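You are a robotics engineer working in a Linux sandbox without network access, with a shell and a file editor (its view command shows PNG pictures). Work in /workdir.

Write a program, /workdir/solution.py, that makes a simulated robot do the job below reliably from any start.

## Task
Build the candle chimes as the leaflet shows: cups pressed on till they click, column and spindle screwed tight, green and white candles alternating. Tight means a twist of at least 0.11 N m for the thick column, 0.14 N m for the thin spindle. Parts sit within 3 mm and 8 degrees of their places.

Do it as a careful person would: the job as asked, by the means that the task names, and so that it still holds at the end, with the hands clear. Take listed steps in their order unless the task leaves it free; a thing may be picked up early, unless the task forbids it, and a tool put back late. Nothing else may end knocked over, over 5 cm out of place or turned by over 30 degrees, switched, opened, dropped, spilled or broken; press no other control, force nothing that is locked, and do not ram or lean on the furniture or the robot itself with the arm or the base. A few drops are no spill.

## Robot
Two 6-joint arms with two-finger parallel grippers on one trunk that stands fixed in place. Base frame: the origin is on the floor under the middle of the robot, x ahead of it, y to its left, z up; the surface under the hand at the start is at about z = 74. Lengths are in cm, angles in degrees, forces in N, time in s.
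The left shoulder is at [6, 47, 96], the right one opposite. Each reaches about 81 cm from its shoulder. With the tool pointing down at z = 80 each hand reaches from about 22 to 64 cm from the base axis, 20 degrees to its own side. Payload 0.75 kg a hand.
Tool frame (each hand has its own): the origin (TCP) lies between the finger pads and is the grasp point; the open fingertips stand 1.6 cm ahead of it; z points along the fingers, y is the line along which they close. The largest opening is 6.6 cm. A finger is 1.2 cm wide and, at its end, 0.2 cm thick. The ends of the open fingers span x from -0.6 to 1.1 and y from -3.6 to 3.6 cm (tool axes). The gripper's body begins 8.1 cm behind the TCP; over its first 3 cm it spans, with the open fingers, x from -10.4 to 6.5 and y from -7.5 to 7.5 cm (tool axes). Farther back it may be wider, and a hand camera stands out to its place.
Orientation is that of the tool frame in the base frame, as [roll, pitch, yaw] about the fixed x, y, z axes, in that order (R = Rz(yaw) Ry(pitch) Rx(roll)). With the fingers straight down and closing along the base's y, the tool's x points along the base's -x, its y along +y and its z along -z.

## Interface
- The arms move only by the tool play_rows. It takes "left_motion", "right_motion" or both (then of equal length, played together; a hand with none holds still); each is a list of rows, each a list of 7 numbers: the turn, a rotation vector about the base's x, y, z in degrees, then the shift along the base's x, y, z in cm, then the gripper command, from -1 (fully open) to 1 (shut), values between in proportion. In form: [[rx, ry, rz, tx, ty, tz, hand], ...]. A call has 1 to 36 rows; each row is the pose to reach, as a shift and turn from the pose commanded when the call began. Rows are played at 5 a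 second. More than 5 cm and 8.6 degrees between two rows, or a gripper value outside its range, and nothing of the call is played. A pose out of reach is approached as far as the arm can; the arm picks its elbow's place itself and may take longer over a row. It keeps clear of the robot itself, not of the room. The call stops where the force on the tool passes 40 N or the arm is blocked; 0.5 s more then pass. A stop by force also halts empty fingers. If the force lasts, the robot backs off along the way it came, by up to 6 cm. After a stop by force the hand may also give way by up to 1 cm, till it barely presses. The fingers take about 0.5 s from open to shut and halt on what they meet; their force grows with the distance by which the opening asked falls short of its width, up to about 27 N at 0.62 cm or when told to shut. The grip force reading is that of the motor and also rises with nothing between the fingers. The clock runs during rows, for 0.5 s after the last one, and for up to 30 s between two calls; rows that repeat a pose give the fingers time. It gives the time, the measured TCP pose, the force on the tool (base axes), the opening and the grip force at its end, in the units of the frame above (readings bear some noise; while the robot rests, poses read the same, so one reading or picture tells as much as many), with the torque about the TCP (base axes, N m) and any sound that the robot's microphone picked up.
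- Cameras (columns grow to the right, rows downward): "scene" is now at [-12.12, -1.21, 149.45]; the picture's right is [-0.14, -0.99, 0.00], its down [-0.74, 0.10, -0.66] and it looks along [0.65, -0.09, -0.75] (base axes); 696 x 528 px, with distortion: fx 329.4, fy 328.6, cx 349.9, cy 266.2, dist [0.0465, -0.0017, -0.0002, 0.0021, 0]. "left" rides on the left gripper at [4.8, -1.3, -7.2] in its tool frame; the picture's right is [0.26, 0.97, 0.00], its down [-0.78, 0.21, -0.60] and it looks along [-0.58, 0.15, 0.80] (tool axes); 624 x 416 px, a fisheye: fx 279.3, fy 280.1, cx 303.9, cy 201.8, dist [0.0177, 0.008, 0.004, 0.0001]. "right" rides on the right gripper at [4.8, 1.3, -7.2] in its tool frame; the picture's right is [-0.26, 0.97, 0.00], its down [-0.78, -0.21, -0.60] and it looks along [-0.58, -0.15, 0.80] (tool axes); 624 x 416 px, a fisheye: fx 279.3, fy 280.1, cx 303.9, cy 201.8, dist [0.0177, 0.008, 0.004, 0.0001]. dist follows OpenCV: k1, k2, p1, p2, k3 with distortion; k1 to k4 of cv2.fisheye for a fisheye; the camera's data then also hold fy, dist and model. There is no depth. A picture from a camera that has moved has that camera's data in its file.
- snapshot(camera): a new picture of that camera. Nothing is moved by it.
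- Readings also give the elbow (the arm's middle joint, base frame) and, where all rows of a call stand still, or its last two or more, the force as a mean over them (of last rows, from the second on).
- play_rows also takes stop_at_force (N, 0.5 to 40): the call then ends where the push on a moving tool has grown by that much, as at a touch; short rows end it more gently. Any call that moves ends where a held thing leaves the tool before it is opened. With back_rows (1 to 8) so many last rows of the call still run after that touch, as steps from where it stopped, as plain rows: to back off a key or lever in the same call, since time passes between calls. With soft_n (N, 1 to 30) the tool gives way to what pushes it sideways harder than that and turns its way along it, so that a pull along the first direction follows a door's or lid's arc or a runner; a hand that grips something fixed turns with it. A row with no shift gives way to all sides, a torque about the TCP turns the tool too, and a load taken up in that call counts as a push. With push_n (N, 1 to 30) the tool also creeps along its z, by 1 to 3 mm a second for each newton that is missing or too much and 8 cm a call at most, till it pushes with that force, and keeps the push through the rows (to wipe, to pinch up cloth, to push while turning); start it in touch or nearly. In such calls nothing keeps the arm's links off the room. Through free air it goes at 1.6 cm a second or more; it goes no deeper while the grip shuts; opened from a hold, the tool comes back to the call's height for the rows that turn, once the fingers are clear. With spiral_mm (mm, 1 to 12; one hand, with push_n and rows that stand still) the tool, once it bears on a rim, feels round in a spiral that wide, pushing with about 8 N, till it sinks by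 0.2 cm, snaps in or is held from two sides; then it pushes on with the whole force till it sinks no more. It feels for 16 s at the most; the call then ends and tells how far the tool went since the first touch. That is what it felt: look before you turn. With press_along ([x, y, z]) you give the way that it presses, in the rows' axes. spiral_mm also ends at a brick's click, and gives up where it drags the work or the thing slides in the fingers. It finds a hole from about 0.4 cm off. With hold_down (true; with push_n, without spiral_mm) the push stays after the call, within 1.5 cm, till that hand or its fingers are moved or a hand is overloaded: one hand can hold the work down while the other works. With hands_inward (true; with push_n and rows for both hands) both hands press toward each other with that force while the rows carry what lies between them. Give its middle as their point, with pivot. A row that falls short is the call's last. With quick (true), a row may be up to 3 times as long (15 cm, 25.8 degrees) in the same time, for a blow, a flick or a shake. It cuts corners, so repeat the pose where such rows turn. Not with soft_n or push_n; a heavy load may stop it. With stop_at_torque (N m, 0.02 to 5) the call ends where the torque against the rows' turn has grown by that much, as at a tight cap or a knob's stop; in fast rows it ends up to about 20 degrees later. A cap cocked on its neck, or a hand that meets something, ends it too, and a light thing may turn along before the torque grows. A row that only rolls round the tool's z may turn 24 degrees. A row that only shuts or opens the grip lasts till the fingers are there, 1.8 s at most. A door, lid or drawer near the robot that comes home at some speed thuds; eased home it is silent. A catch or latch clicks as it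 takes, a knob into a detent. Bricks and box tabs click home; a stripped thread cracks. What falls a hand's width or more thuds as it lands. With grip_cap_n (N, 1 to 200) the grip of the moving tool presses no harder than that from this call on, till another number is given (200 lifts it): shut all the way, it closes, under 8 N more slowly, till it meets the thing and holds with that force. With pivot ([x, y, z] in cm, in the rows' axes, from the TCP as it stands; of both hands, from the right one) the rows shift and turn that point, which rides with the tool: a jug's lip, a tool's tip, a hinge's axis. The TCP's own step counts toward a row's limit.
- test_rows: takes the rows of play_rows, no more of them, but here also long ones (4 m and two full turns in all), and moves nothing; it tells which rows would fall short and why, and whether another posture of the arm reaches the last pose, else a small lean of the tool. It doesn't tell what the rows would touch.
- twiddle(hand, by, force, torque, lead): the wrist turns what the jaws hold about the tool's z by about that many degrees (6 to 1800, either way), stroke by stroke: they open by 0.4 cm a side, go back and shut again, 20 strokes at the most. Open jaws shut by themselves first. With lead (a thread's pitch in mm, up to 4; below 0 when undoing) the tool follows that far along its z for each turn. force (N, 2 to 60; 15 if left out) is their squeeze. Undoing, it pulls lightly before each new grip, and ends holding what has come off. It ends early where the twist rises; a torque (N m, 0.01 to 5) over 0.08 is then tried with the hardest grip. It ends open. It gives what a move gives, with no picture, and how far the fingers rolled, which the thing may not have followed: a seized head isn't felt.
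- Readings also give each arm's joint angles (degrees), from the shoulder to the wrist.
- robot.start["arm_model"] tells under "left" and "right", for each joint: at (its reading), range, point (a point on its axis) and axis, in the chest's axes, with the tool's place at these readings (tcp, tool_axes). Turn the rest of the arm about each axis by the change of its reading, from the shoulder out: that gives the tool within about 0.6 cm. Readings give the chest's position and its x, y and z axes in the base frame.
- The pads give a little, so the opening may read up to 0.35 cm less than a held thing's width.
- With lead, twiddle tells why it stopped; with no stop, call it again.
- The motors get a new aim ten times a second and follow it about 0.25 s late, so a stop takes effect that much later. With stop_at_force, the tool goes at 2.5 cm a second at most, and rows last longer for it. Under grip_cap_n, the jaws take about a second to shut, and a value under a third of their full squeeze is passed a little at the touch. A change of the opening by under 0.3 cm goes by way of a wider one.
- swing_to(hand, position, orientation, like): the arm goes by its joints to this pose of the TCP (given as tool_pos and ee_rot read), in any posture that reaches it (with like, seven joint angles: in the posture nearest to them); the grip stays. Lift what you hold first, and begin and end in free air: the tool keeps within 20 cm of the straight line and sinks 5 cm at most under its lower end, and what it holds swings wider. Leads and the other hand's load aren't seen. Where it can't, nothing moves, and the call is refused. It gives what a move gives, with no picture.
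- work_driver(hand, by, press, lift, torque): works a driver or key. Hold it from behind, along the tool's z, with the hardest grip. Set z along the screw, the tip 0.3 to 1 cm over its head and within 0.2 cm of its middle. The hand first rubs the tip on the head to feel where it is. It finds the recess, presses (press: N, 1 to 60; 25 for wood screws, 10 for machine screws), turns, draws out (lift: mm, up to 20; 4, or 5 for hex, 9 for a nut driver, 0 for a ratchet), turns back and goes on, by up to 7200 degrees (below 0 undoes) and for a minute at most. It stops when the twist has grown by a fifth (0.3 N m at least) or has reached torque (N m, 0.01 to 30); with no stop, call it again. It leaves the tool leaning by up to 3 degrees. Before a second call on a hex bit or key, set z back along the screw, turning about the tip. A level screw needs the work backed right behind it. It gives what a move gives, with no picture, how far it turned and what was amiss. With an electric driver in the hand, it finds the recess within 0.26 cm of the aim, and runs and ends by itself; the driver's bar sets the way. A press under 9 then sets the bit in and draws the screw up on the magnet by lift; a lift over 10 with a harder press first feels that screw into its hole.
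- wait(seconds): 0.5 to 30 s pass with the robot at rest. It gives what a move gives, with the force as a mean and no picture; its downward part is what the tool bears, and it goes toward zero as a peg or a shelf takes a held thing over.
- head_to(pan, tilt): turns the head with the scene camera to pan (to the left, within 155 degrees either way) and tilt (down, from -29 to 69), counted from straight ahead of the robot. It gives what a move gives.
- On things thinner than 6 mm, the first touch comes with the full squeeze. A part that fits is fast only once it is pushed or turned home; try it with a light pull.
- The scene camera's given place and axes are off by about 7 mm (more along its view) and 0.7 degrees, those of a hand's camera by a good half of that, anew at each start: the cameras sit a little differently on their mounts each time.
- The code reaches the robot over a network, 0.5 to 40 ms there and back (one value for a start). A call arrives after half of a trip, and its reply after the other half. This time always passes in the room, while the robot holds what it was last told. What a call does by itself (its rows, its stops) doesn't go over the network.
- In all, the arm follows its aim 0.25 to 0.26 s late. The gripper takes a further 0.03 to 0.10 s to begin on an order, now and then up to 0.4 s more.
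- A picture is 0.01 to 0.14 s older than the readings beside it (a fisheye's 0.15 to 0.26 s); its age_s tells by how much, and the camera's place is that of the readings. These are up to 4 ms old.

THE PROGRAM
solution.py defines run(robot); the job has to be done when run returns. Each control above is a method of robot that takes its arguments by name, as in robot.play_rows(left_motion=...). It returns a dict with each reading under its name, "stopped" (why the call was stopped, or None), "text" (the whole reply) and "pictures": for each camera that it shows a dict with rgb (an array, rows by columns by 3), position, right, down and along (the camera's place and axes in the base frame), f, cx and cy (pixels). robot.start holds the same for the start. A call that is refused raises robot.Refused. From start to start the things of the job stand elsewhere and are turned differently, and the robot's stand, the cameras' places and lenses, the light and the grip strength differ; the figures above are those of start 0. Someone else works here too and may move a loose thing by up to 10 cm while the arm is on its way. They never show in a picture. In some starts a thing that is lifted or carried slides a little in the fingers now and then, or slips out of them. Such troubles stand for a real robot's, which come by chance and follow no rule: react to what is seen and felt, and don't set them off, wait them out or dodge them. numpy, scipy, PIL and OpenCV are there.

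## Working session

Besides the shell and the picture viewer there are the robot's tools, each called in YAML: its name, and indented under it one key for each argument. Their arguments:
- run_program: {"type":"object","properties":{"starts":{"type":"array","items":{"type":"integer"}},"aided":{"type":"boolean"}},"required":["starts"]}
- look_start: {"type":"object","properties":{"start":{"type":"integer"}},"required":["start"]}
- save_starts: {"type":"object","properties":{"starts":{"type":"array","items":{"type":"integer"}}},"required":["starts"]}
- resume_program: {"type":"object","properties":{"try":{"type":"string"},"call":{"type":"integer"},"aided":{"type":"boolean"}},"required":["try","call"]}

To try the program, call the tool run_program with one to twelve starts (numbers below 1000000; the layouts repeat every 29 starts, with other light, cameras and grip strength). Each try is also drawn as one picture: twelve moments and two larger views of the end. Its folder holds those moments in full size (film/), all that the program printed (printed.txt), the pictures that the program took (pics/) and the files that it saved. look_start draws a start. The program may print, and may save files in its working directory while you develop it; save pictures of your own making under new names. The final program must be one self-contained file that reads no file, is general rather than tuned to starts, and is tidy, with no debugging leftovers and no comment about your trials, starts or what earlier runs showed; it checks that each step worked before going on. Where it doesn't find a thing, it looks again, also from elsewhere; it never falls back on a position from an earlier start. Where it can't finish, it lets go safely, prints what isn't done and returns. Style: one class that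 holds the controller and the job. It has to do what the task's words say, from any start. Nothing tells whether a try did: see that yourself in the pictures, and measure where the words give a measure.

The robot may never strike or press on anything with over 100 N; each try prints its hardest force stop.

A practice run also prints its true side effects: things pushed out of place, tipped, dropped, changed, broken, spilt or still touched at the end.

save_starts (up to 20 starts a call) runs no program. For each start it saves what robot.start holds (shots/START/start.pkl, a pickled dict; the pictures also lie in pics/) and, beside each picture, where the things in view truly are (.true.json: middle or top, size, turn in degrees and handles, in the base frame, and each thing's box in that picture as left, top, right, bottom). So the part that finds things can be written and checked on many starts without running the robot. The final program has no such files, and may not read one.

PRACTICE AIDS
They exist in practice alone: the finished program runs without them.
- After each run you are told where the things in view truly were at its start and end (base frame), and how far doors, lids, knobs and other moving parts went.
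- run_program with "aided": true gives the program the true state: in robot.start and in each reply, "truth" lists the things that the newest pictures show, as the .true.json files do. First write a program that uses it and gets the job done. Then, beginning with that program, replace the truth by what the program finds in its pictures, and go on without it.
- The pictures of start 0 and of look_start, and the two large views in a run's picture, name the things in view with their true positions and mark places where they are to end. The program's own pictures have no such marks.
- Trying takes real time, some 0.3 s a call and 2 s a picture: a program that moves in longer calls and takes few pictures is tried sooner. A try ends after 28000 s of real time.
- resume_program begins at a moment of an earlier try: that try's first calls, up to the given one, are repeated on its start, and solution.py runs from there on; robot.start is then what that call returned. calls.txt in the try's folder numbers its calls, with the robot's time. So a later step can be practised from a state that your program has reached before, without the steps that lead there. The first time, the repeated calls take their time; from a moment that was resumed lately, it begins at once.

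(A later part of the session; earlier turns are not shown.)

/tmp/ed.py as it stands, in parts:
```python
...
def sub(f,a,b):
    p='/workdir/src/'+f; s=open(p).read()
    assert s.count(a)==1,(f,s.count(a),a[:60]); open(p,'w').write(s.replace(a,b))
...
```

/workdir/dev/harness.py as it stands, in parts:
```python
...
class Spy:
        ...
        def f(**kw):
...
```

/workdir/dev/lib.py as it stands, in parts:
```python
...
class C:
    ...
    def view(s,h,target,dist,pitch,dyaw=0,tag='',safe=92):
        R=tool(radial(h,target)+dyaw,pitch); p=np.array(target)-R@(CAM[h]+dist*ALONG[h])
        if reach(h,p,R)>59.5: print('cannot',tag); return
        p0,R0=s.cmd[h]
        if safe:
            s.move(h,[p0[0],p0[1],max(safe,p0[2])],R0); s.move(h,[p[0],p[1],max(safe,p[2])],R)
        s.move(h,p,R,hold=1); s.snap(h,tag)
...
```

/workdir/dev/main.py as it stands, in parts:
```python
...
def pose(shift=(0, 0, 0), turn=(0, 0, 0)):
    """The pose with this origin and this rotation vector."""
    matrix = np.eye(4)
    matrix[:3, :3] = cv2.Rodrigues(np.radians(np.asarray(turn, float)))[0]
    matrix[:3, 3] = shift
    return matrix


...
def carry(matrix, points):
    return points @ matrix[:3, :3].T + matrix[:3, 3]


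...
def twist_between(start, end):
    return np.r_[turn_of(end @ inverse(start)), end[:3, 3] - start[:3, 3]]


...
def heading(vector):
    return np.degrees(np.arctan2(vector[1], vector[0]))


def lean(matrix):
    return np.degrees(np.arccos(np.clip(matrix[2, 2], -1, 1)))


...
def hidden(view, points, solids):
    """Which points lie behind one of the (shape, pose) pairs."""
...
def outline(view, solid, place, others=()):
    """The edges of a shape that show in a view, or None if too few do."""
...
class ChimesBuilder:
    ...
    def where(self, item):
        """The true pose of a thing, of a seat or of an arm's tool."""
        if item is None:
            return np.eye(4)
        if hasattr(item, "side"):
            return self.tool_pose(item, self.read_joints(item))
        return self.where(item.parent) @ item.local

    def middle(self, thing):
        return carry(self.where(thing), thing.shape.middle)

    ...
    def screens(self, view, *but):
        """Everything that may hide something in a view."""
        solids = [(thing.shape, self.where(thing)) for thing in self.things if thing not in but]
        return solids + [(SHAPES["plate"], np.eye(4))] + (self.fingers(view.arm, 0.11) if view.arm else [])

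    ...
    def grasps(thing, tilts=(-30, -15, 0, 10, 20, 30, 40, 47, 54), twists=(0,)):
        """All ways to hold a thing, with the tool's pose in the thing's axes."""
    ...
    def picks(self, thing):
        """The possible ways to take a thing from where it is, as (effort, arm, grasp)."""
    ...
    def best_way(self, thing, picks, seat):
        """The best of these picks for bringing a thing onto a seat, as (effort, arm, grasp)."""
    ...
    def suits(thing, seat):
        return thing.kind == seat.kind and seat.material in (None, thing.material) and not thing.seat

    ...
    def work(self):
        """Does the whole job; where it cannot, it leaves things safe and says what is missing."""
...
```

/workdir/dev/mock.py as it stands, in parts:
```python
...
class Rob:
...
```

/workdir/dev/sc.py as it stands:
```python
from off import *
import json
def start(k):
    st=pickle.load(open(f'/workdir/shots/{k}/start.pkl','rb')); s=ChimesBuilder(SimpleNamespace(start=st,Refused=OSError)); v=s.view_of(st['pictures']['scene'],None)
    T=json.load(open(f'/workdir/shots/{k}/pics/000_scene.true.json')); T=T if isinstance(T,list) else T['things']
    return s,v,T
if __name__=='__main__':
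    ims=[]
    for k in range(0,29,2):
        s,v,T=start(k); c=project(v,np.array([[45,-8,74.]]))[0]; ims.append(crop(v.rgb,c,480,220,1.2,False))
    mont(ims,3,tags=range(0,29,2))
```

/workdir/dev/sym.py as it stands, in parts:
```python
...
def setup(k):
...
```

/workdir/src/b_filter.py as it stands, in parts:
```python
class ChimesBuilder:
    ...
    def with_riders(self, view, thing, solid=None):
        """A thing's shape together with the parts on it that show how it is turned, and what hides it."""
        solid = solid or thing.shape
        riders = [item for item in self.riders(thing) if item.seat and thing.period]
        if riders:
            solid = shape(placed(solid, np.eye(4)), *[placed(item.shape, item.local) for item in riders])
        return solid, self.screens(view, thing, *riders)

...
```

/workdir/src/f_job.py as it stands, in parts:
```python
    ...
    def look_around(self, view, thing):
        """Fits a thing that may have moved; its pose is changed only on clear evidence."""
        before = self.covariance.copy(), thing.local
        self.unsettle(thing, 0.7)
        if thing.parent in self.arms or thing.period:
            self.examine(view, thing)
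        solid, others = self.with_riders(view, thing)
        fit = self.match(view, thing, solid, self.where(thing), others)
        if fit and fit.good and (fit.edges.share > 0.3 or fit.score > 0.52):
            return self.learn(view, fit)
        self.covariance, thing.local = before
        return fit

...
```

```bash
cd /workdir; cat dev/mock.py; cat src/c_motion.py
```

```text
"""kinematic mock: smoke test of all code paths"""
from sym import *
class Rob:
    class Refused(Exception): pass
    def __init__(r,s): r.s=s; r.start=s.reading; r.rd=dict(s.reading); r.cmd={a.name:inverse(a.shoulder)@s.read_pose(a) for a in s.arms}; r.n=0; r.strokes=0; r.rd['time']=0; r.T={}
    def set(r,a,aim,way):
        q=aim+r.s.trail(a,aim,way); T=a.shoulder@link_poses(a.side,q)[-1]
        r.rd[a.name+'_tool_pos']=T[:3,3]; r.rd[a.name+'_ee_rot']=[heading((T[2,2],T[2,1])),-np.degrees(np.arcsin(T[2,0])),heading(T[:2,0])]
    def swing_to(r,hand,position,orientation,like):
        a=r.s.arms[hand=='right']; aim=np.delete(like,2); r.cmd[hand]=link_poses(a.side,aim)[-1]; r.set(a,aim,0); r.rd.update(stopped=None,heard=None,text=''); r.rd['time']+=1; return dict(r.rd)
    def play_rows(r,left_motion=None,right_motion=None,**o):
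        a=r.s.arms[left_motion is None]; M=np.array(left_motion or right_motion); assert 0<len(M)<=36 and abs(M[:,6]).max()<=1; base=last=r.cmd[a.name]; r.n+=1
        for m in M:
            T=nudged(base,m[:6]); d=twist_between(last,T); z=abs(d[:3]@T[:3,2]); n=np.linalg.norm(d[:3])
            assert np.linalg.norm(d[3:])<5 and (n<8.6 or (n-z<.01 and n<24 and np.linalg.norm(d[3:])<.01)),d; last=T
        r.cmd[a.name]=last; aim=solve_joints(a.side,last); q=r.s.read_joints(a); t0=r.s.trail(a,aim,0); dr=t0-r.s.trail(a,aim,1)
        r.set(a,aim,np.clip((aim+t0-q)/dr,-1,1)); r.rd.update(stopped=None,heard=None,text=''); dt=.5+.2*len(M); r.rd['time']+=dt
        f=sys._getframe(2); k=[]
        while f and len(k)<4: k.append(f.f_code.co_name); f=f.f_back
        k=next((x for x in ('park','cross','settle','roll','grip','rise','line') if x in k),'x'); r.T[k]=r.T.get(k,0)+dt
        w=(1-M[-1,6])*3.3; r.rd[a.name+'_opening']=w if w>.01 else r.s.w
        L=r.s.load(a)
        if L and L.kind=='cup' and M[-1,5]<-1: r.rd['heard']='snap'
        if o.get('stop_at_torque',1)<.4:
            r.strokes+=1
            if r.strokes in(7,22): r.rd['stopped']='torque'
        elif 'stop_at_torque' in o:
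            b=next(t for t in r.s.kit if t.kind=='bar'); b.local=b.local@spin(EZ,-(heading(b.local[:2,0])%90))
        r.rd[a.name+'_ft_torque']=[0,0,.4*(sys._getframe(3).f_code.co_name=='tighten')]
        return dict(r.rd)
    def snapshot(r,camera): r.n+=1; return r.start
class Mock(ChimesBuilder):
    def survey(s):
        for a in s.arms: s.park(a,49)
        s.visit(s.middle(s.foot)); return True
    def take(s,arm,t,g): s.w=g.width; super().take(arm,t,g); s.o.append(f"{t.kind[:3]}{arm.name[0].upper()}{g.tilt}")
    def match(s,view,item,solid,place,others,tries=3):
        e=outline(view,solid,place,others)
        return e and SimpleNamespace(good=True,weight=1,moved=0,score=1-abs(place-s.where(item)).sum()*.01,surprise=0,edges=e,pose=place)
    def learn(s,view,fit): return fit
if __name__=='__main__':
  import main
  for k in map(int,sys.argv[1:]):
    s=setup(k); s.__class__=Mock; s.robot=Rob(s); t0=time.time()
    main.wax_colour=lambda v,f: next(t.material for t in s.things if np.allclose(s.where(t),f.pose))
    try: s.work()
    except LookupError as e: s.o.append('FAIL '+repr(e))
    print(k,'%.0fs'%(time.time()-t0),'sim %.0f'%s.reading['time'],'calls',s.robot.n,{k:round(v) for k,v in s.robot.T.items()},' '.join(s.o),flush=True)

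    # ---- Moving the arms ----

    @staticmethod
    def trail(arm, joints, way):
        """How far weight and friction keep the joints from their aim; way is -1, 0 or 1 for each."""
        load = weight_torques(joints)
        sag = np.array([0, 0.13, 0, 0, 0.03, 0]) + np.array([0, 0.167, 0.09, 0, 0.3, 0]) * load
        drag = np.array([0.16, 0.51, 0.15, 0.2, 0.22, 0.16]) + np.array([0, 0.083, 0.09, 0, 0, 0]) * abs(load)
        share = (np.asarray(way) + 1) / 2
        return sag - drag * way + arm.trail[0] * (1 - share) + arm.trail[1] * share

    def holding_aim(self, arm):
        """The aim that keeps an arm where it is without pushing."""
        joints = self.read_joints(arm)
        return joints - self.trail(arm, joints, 0)

    def fade(self, arm, before):
        """What was learnt about the tool's error at one posture counts for less at another."""
        keep = np.exp(-np.abs(self.read_joints(arm) - before).sum() / 60)
        slots = arm.slots[-6:]
        self.errors[slots] *= keep
        self.covariance[slots, :] *= keep
        self.covariance[:, slots] *= keep
        self.covariance[slots, slots] += (1.1 - keep ** 2) * arm.deviations[-6:] ** 2

    def load(self, arm):
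        return next(iter(self.riders(arm)), None)

    def play(self, arm, aims, **options):
        """Sends joint aims as rows; tells whether they were all played."""
        aims, load = list(aims), self.load(arm)
        arm.parked = 0
        while aims:
            before, origin = self.read_joints(arm), link_poses(arm.side, arm.aim)[-1]
            count = 1
            while count < min(36, len(aims)) and np.abs(aims[count] - arm.aim)[[0, 3, 5]].sum() < 170:
                count += 1
            rows = [[*twist_between(origin, link_poses(arm.side, aim)[-1]).tolist(),
                     1 - 2 * arm.opening / FULL_OPENING] for aim in aims[:count]]
            self.reading = self.robot.play_rows(**{arm.name + "_motion": rows}, **options)
            arm.aim, aims = aims[count - 1], aims[count:]
            self.fade(arm, before)
            heard = str(self.reading.get("heard"))
            self.clicks += heard.count("snap") - heard.count("pop")
            cut_short = self.reading["stopped"] or "out of reach" in self.reading["text"]
            if cut_short:
                arm.aim, arm.in_step = self.holding_aim(arm), False
            if load and not arm.opening and self.opening(arm) < 0.15:
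                self.lose(load)
                raise RuntimeError(f"{load.name} has left the fingers")
            if cut_short:
                return False
        return True

    def swing(self, arm, joints):
        """Goes to an aim given outright, so that later rows count from a known pose."""
        aim = joints - self.trail(arm, joints, 0)
        tool = arm.shoulder @ link_poses(arm.side, aim)[-1]
        angles = [heading(tool[2, :0:-1][1:]), -np.degrees(np.arcsin(tool[2, 0])), heading(tool[:2, 0])]
        self.reading = self.robot.swing_to(hand=arm.name, position=tool[:3, 3].tolist(),
                                           orientation=[float(a) for a in angles],
                                           like=np.insert(aim, 2, 0).tolist())
        arm.aim, arm.in_step = aim, True

    def follow(self, arm, path, free=True, rest=2, **options):
        """Leads the joints along a path with their friction made up for, then lets them rest."""
        path = np.array([self.read_joints(arm), *path])
        steps = np.diff(path, axis=0)
        ways = np.clip(steps * len(steps) / 0.08, -1, 1)
        aims = [joints - self.trail(arm, joints, way) for joints, way in zip(path, [ways[0], *ways])]
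        if np.abs(steps[0]).max() > 3:
            del aims[0]
        done = self.play(arm, self.in_rows(arm, aims + aims[-1:] * rest), **options)
        if done and free and rest:
            miss = np.clip(self.read_joints(arm) - path[-1], -0.5, 0.5)
            for row, way in enumerate((-1, 1)):
                arm.trail[row] += 0.25 * miss * (way * steps[-3:].sum(0) > 0.6) * (ways[-1] == way)
        return done

    @staticmethod
    def in_rows(arm, aims):
        """Puts more aims between those that are too far apart for one row."""
        result = [arm.aim]
        for aim in aims:
            last = result[-1]
            step = twist_between(link_poses(arm.side, last)[-1], link_poses(arm.side, aim)[-1])
            limit = 8.3 if np.abs(aim - last)[:5].max() > 1e-6 else 23.5
            turn = max(np.linalg.norm(step[:3]), *abs(aim - last))
            count = int(max(turn / limit, np.linalg.norm(step[3:]) / 4.8)) + 1
            result += [last + (aim - last) * (k + 1) / count for k in range(count)]
        return result[1:]

    def line(self, arm, goal, pace=1.0, **options):
        """Moves the tool straight to a true pose, by pace cm a row."""
        start = self.where(arm)
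        twist = twist_between(start, goal)
        count = int(max(np.linalg.norm(twist[3:]) / pace, np.linalg.norm(twist[:3]) / 5)) + 1
        return self.follow(arm, [self.joints_for(arm, nudged(start, twist * (k + 1) / count))
                                 for k in range(count)], **options)

    def settle(self, arm, goal, within, tries=5, pace=1.0, upright=0.5):
        """Repeats a move until the tool rests close to the goal; upright weighs a miss in height."""
        for _ in range(tries):
            miss = twist_between(self.where(arm), goal)
            if np.linalg.norm(miss * [0.05, 0.05, 0.05, 1, 1, upright]) < within:
                break
            if not self.line(arm, goal, pace, rest=1):
                raise RuntimeError(f"the {arm.name} arm was stopped near its goal")

    def travel(self, arm, goal):
        """Goes to a pose in free air by the lowest clear way, with the other arm out of the way."""
        self.park(self.arms[arm.side < 0])
        self.cross(arm, goal)

    def park(self, arm, aside=39):
        """Draws an arm back until its hand is at least so far to its own side."""
        if arm.parked < aside:
            tool = downward((26, -aside * arm.side, 104), 0)
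            wrist = np.clip(self.read_joints(arm)[5], -100, 100) - self.joints_for(arm, tool)[5]
            self.cross(arm, tool @ spin(EZ, wrist * arm.side))
            arm.parked = aside

    def cross(self, arm, goal):
        """Up, across and down; what turn of the wrist does not fit into that is made on the way."""
        def joints_at(tool, height):
            # Where the arm cannot get so high with the tool as it is, the tool leans outward.
            axis = unit(np.cross((tool - arm.shoulder)[:3, 3], EZ))
            for angle in range(0, 60, 2):
                joints = self.joints_for(arm, nudged(tool, np.r_[axis * angle, 0, 0, height - tool[2, 3]]))
                if joints[2] > JOINT_LOW[2] - 3:
                    break
            return np.clip(joints, JOINT_LOW - 3, JOINT_HIGH + 3)

        def is_clear(tool):
            if load and (box_distance(load.shape.bounds[None], tool @ load.local, points) < 2.2
                         or lowest_point(load.shape, tool @ load.local) < TABLE + 0.9):
                return False
            return (self.clearance(arm, tool, opening, points) > 2.2
                    and carry(tool, BODY_CORNERS)[:, 2].min() > TABLE + 1.8)

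        if not arm.in_step:
            self.swing(arm, self.read_joints(arm))
        start, load = self.where(arm), self.load(arm)
        points, opening = self.obstacles(load), max(arm.opening, self.opening(arm))
        lowest = min(start[2, 3], goal[2, 3])
        for level in np.arange(lowest, 112, 1.5):
            heights = np.maximum(level, [start[2, 3], goal[2, 3]])
            first, last = joints_at(start, heights[0]), joints_at(goal, heights[1])
            rows = int(np.max(abs(last - first)[:5] / [2, 2.5, 4, 7, 7])) + 3
            extra = np.eye(6)[5] * (last - first - np.clip(last - first, -5 * rows, 5 * rows))
            shares = np.linspace(0, 1, rows)
            way = [first + share * extra for share in np.linspace(0, 1, int(abs(extra[5]) / 22 + 0.9), False)]
            way += [first + extra + (share - np.sin(2 * np.pi * share) / 12) * (last - first - extra)
                    for share in shares]
            tools = [self.tool_pose(arm, joints) for joints in way]
            dip = heights.min() - min(tool[2, 3] for tool in tools)
            if dip < 0.5 * (1 + level - lowest) and all(map(is_clear, tools)):
                break
        up = [joints_at(start, z) for z in np.arange(heights[0], start[2, 3], -3)[::-1]]
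        down = [joints_at(goal, z) for z in np.arange(goal[2, 3], heights[1], 2.5)[::-1]]
        if not self.follow(arm, up + way[1:] + down, rest=1):
            raise RuntimeError(f"the {arm.name} arm was stopped on its way")

    def rise(self, arm, height, pace=1.5):
        self.line(arm, raised(self.where(arm), height), pace, rest=1)

    def roll(self, arm, angle, **options):
        """Turns the last joint alone; a greater angle is clockwise from above."""
        if not arm.in_step and arm.opening:
            self.swing(arm, self.read_joints(arm))
        aim = np.r_[arm.aim[:5], angle * arm.side]
        return self.play(arm, self.in_rows(arm, [aim, aim] if arm.opening else [aim]), **options)

    def grip(self, arm, opening):
        arm.opening = opening
        self.play(arm, [self.holding_aim(arm)] * 2)
        return self.opening(arm)
```

```bash
cd /workdir; export OMP_NUM_THREADS=1; sed -n 1,40p dev/sym.py; cat > /tmp/t.py <<'E'
import sys,time; sys.path.insert(0,'/workdir/dev')
from mock import *
import main
s=setup(23); s.__class__=Mock; s.robot=Rob(s)
main.wax_colour=lambda v,f: next(t.material for t in s.things if np.allclose(s.where(t),f.pose))
s.work()
print(s.where(s.foot)[:3,3],len(s.leaflets))
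seat=s.seats[-1]
for t in s.things:
    if t.kind=='candle':
        p=s.picks(t); print(t.name,t.material,s.middle(t),len(p),[(round(e,1),a.name,g.tilt) for e,a,g in p[:3]],s.best_way(t,p,seat)[0], s.suits(t,seat))
E
python3 /tmp/t.py
```

```text
"""symbolic run of the planner over the layouts"""
from sc import *
from harness import KIND
import time,os
cv2.setNumThreads(1)
class Sym(ChimesBuilder):
    def survey(s): return True
    def find_all(s):
        for t in s.kit: t.sure=True
    def pick(s,arm,t,g):
        e=s.effort(arm,s.where(t)@g.pose,g.width+1.6,5,s.obstacles(t)); s.attach(t,arm,s.where(arm)@inverse(g.pose),np.zeros(6)); s.reading[arm.name+'_opening']=g.width
        s.o.append(f"{t.kind[:3]}{arm.name[0].upper()}{g.tilt}"+('p' if g.penalty>3 else '')+(f"[{e:.0f}]" if e>1.5 else ''))
    def lower(s,arm,t,seat):
        g=SimpleNamespace(pose=inverse(t.local),width=s.reading[arm.name+'_opening']); e,turn=s.best_turn(arm,g,seat,s.obstacles(t),{})
        if e==np.inf: s.o[-1]+='X'; return False
        s.attach(t,seat.parent,s.where(seat.parent)@seat.local@spin(EZ,turn*(t.period>0)),np.zeros(6)); t.seat=seat if seat.parent else None; s.clicks+=1; arm.aim=s.joints_for(arm,s.where(seat.parent)@seat.local@spin(EZ,turn)@g.pose); arm.parked=0; s.arms[arm.side<0].parked=39
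        s.o[-1]+=('' if seat.parent else '>T')+(f"({e:.0f})" if e>1.5 else ''); return True
    def screw(s,a,t,seat): t.tight=True
    def square_bar(s,bar,sp): bar.local=bar.local@spin(EZ,-BAR_LEAD); return True
    def sits_well(s,t): return True
    def leave(s,*a): return True
    def slide(s,arm,g,way): s.foot.local=pose(way)@s.foot.local; s.foot.relays+=1; s.o.append(f"FOOT{arm.name[0].upper()}{g.tilt}>{s.foot.local[:2,3].round()}")
def setup(k):
    f=f'/workdir/dev/cache/{k}.pkl'
    s,v,T=start(k); s.__class__=Sym; s.o=[]
    if not os.path.exists(f):
        s.table=table_top(table_maps(v,1)['bare']); s.sight(v); pickle.dump((s.table,{t.kind:s.where(t) for t in s.things if t.kind in('rest','spindle','foot')}),open(f,'wb'))
    s.table,D=pickle.load(open(f,'rb')); d=np.r_[T[0]['centre'][:2]-D.pop('foot')[:2,3],0]; s.table=s.table+d[:2]*(s.table[0,0]>25)
    for t in s.kit: t.found=False; t.parent=None
    def put(kind,P,mat=None):
        t=next(t for t in s.kit if t.kind==kind and not t.found and (kind!='candle' or t.material==mat)); t.found=t.sure=True; t.local=P; return t
    for t in T: put(KIND[t['name']],pose([*t['centre'][:2],t['foot_top_z'][0]+(t['tilt']>5)*.7],EZ*t['yaw']),t['name'][:5])
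    for kind,P in D.items():
        if any(t.kind==kind and not t.found for t in s.kit): put(kind,pose(d)@P)
    if not next(t for t in s.kit if t.kind=='spindle').found: put('spindle',pose((71.8,-19.6,74) if k==25 else (60,-40,74))); s.o.append('nospindle')
    for kk,n in (('candle','rack'),('striker','block')):
        m=[t for t in s.things if t.kind==kk]; p=m[0].local.copy(); p[:3,3]=np.r_[np.mean([t.local for t in m],0)[:2,3],74]; h=put(n,p)
        for t in m: s.attach(t,h,t.local,np.zeros(6))
    for a in s.arms: a.aim=s.read_joints(a)
    s.surveyed=True; return s
Trying again: bell 1 has not gone onto its seat.
Trying again: bell 1 has not gone onto its seat.
Cannot go on: no hand can bring candle 3 to its seat.
Not done: candle 1, candle 2, candle 3, candle 4, wheel 1, striker 1, striker 2.
[32.58  3.78 74.  ] 0
candle 1 green [50.  38.1 77.6] 137 [(np.float64(0.5), 'left', 20), (np.float64(0.5), 'left', 20), (np.float64(0.6), 'left', 20)] inf True
candle 2 white [50.8 33.2 77.6] 136 [(np.float64(0.5), 'left', 20), (np.float64(0.6), 'left', 20), (np.float64(0.6), 'left', 20)] inf False
candle 3 green [51.59 28.26 77.6 ] 129 [(np.float64(0.5), 'left', 20), (np.float64(0.5), 'left', 20), (np.float64(0.5), 'left', 20)] inf True
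candle 4 white [52.4 23.3 77.6] 119 [(np.float64(0.5), 'left', 20), (np.float64(0.6), 'left', 20), (np.float64(0.6), 'left', 20)] inf False
```

```bash
cd /workdir; export OMP_NUM_THREADS=1; cat >> /tmp/t.py <<'E'
print('seat',s.where(seat)[:3,3])
for t in s.things:
    if t.seat: print(t.name,s.middle(t),heading(s.where(t)[:2,0]),lean(s.where(t)))
t=[t for t in s.things if t.kind=='candle'][0]
for arm in s.arms:
    any_pick=[(g.penalty,arm,g) for g in s.grasps(t)]
    print(arm.name,s.best_way(t,any_pick,seat)[0])
s.robot=None
pickle.dump(s.__dict__,open('/tmp/s23.pkl','wb'))
E
python3 /tmp/t.py
```

```text
Trying again: bell 1 has not gone onto its seat.
Trying again: bell 1 has not gone onto its seat.
Cannot go on: no hand can bring candle 3 to its seat.
Not done: candle 1, candle 2, candle 3, candle 4, wheel 1, striker 1, striker 2.
[32.58  3.78 74.  ] 0
candle 1 green [50.  38.1 77.6] 137 [(np.float64(0.5), 'left', 20), (np.float64(0.5), 'left', 20), (np.float64(0.6), 'left', 20)] inf True
candle 2 white [50.8 33.2 77.6] 136 [(np.float64(0.5), 'left', 20), (np.float64(0.6), 'left', 20), (np.float64(0.6), 'left', 20)] inf False
candle 3 green [51.59 28.26 77.6 ] 129 [(np.float64(0.5), 'left', 20), (np.float64(0.5), 'left', 20), (np.float64(0.5), 'left', 20)] inf True
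candle 4 white [52.4 23.3 77.6] 119 [(np.float64(0.5), 'left', 20), (np.float64(0.6), 'left', 20), (np.float64(0.6), 'left', 20)] inf False
seat [30.96  8.74 76.1 ]
cup 1 [30.96  8.74 76.2 ] -27.00661282778076 0.0
cup 2 [27.61  2.17 76.2 ] -27.00661282778076 0.0
cup 3 [34.19 -1.19 76.2 ] -27.00661282778076 0.0
cup 4 [37.54  5.39 76.2 ] -27.00661282778076 0.0
column 1 [32.58  3.78 79.2 ] -27.00661282778076 0.0
bar 1 [32.58  3.78 82.5 ] -78.00233241683799 0.0
spindle 1 [32.58  3.78 86.47] -27.00661282778076 0.0
bell 1 [33.51 -0.62 83.54] -78.00233241683802 0.0
bell 2 [31.64  8.18 83.54] -78.00233241683799 0.0
left inf
right inf
```

```bash
cd /workdir; export OMP_NUM_THREADS=1; cat > /tmp/t.py <<'E'
import sys,time,traceback; sys.path.insert(0,'/workdir/dev')
from mock import *
import main
class M(Mock):
    def examine(s,view,t):
        a=s.where(t); super().examine(view,t)
        if abs(a-s.where(t)).max()>.01:
            e=outline(view,t.shape,a,s.screens(view,t)); e2=outline(view,t.shape,a,[])
            print(t.name,twist_between(a,s.where(t)),view.pose[:3,3],s.where(view.arm)[:3,3],e and e.share,e2 and e2.share,[f.name for f in traceback.extract_stack()][-7:])
            for sc in s.screens(view,t):
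                h=hidden(view,carry(a,e2.points),[sc]).mean()
                if h: print('   ',sc[0].radius,h)
s=setup(23); s.__class__=M; s.robot=Rob(s)
main.wax_colour=lambda v,f: next(t.material for t in s.things if np.allclose(s.where(t),f.pose))
s.work()
E
python3 /tmp/t.py
```

```text
bar 1 [  0.   0. -18.   0.   0.   0.] [38.06 -5.16 88.95] [36.75  1.82 83.81] None 1.0 ['fill', 'lower', 'press', 'misfit', 'confirm', 'look_around', 'examine']
    3.9629070595048583 0.022388059701492536
    4.408054190436358 0.15298507462686567
    2.167632427191049 0.3582089552238806
    2.167632427191049 0.13432835820895522
    5.411554767347365 0.6343283582089553
Trying again: bell 1 has not gone onto its seat.
bar 1 [  0.   0. -36.   0.   0.   0.] [36.93 -6.41 88.95] [35.98  0.63 83.81] None 1.0 ['fill', 'lower', 'press', 'misfit', 'confirm', 'look_around', 'examine']
    3.9629070595048583 0.015037593984962405
    4.408054190436358 0.17669172932330826
    2.167632427191049 0.37218045112781956
    5.411554767347365 0.5939849624060151
Trying again: bell 1 has not gone onto its seat.
Cannot go on: no hand can bring candle 3 to its seat.
Not done: candle 1, candle 2, candle 3, candle 4, wheel 1, striker 1, striker 2.
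```

```bash
cd /workdir; export OMP_NUM_THREADS=1; cat > /tmp/e.py <<'E'
import sys; sys.path.insert(0,'/workdir/dev')
from ed import *
sub('f_job.py','''        if thing.parent in self.arms or thing.period:
            self.examine(view, thing)
        solid, others = self.with_riders(view, thing)
''','''        solid, others = self.with_riders(view, thing)
        if (thing.parent in self.arms or thing.period) and outline(view, solid, self.where(thing), others):
            self.examine(view, thing)
''')
E
python3 /tmp/e.py; sh dev/build.sh; python3 dev/mock.py 23 | tail -3; cat dev/run.py
```

```text
The chimes are built.
23 37s sim 685 calls 478 {'park': 54, 'cross': 235, 'line': 93, 'settle': 70, 'grip': 55, 'rise': 63, 'x': 22, 'roll': 87} cupL0 fooL0 cupL0 cupL0 cupL0 cupL10 colL0 barR0 spiR0 belR10 belR20 canL20 canL20 canL20 canL20 wheR20 strL30 strR20
from harness import *
import traceback
class R(Dev):
    def note_(s,*a):
        log(s.robot.n,'##',*a,'t=%.0f'%s.reading['time'])
    def persist(s,step,*a):
        s.__dict__.setdefault('done',0); k=s.k; s.k+=1
        if k<s.done: return
        try: super().persist(step,*a)
        except (IndexError,KeyError): print(traceback.format_exc()); raise
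        s.done+=1; tag=s.seats[-1].kind if step.__name__=='fill_seats' else step.__name__; s.ckpt(tag)
        s.brief.append('%d:%s'%(s.robot.n,tag))
        if s.k==s.stop: raise KeyboardInterrupt
    def mount(s,*a,**k):
        s.km+=1
        if s.km>len(s.seats): return super().mount(*a,**k)
        s.persist(s.fill_seats); return s.occupant(s.seats[s.km-1])
    def sight(s,v):
        t0=time.process_time(); b=[t.name for t in s.kit if t.found]; super().sight(v); new=[t for t in s.kit if t.found and t.name not in b]
        if new or time.process_time()-t0>.2: s.note_('sight %.0fs'%(time.process_time()-t0),' '.join('%s%s%.0f'%(t.kind,s.middle(t)[:2].round(),lean(s.where(t))) for t in new))
    def lose(s,t): s.note_('lose',s.cmp(t)); super().lose(t)
    def orient(s,v,t):
        b=t.local; super().orient(v,t)
        if b is not t.local: s.note_('orient %.0f'%turn_of(inverse(b)@t.local)[2],s.cmp(t))
    def unseat(s,t): say('unseat',t.name); s.note_('unseat',s.cmp(t)); super().unseat(t)
    def take(s,arm,t,g):
        s.ckpt('take'); s.note_('take',arm.name,t.name,'tilt',g.tilt,'w',g.width,s.joints_for(arm,s.where(t)@g.pose)); super().take(arm,t,g); s.note_('taken',s.reading[arm.name+'_opening'],twist_between(inverse(g.pose),t.local)); s.g=g
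    def pick(s,arm,t,g):
        super().pick(arm,t,g); s.note_('picked',s.reading[arm.name+'_opening'],twist_between(inverse(g.pose),t.local))
    def lower(s,arm,t,seat):
        s.note_('lower',t.name,'on',seat.parent.name if seat.parent else seat.local[:2,3]); r=super().lower(arm,t,seat); s.note_('lowered',r,s.offset(t,seat)[:3,3],'F',s.reading[arm.name+'_force'],s.read_joints(arm)); return r
    def misfit(s,arm,t,seat,a):
        r=super().misfit(arm,t,seat,a); log(s.robot.n,'  misfit',np.array(r),'lean %.0f'%lean(t.local),s.reading[arm.name+'_force']); return r
    def leave(s,arm,t,seat):
        r=super().leave(arm,t,seat); s.note_('left',s.offset(t,seat)[:3,3],s.cmp(t)); return r
    def yaws(s):
        T={t['name']:t['yaw'] for t in s.robot.truth or []}; return [T.get(x) for x in('chimes foot','thick column','bell bar','thin spindle')]
    def let_go(s,arm,t,*a):
        super().let_go(arm,t,*a)
        if t.tight: s.note_('released',s.yaws())
    def tighten(s,arm):
        r=super().tighten(arm); s.note_('tighten %.2f'%r); s.tw.append(round(float(r),2)); return r
    def roll(s,arm,a,**k):
        r=super().roll(arm,a,**k)
        if k or not arm.opening: s.note_('roll',*k.values(),r,'q6 %.0f'%s.read_joints(arm)[5],'tw %.2f'%s.twist(arm),s.reading[arm.name+'_opening'],s.yaws())
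        return r
    def settle(s,arm,goal,*a,**k):
        n=s.robot.n; super().settle(arm,goal,*a,**k); log(s.robot.n,'  settle',s.robot.n-n,twist_between(s.where(arm),goal))
def say(*a):
    log(CUR[0].robot.n,'##','SAY',*a); CUR.append(0)
    if len(CUR)<7 or not a[0].startswith('Try'): print(CUR[0].robot.n,*[x.replace('Trying again: ','')[:70] for x in a])
main.print=say; CUR=[]
def go(robot,ck=None,stop=None,limit=2000,cls=R):
    cv2.setNumThreads(1); s=cls(robot,ck); s.robot.limit=limit; CUR.append(s); s.k=s.km=0; s.stop=stop; s.brief=[]; s.tw=[]; s.robot.loud=False
    try: s.work()
    except KeyboardInterrupt: pass
    except Exception: print(s.robot.n,''.join(traceback.format_exc().splitlines(True)[-7:]))
    finally: print(' '.join(s.brief[-2:]),s.tw,'cpu %.0f'%time.process_time()); s.finish()
```

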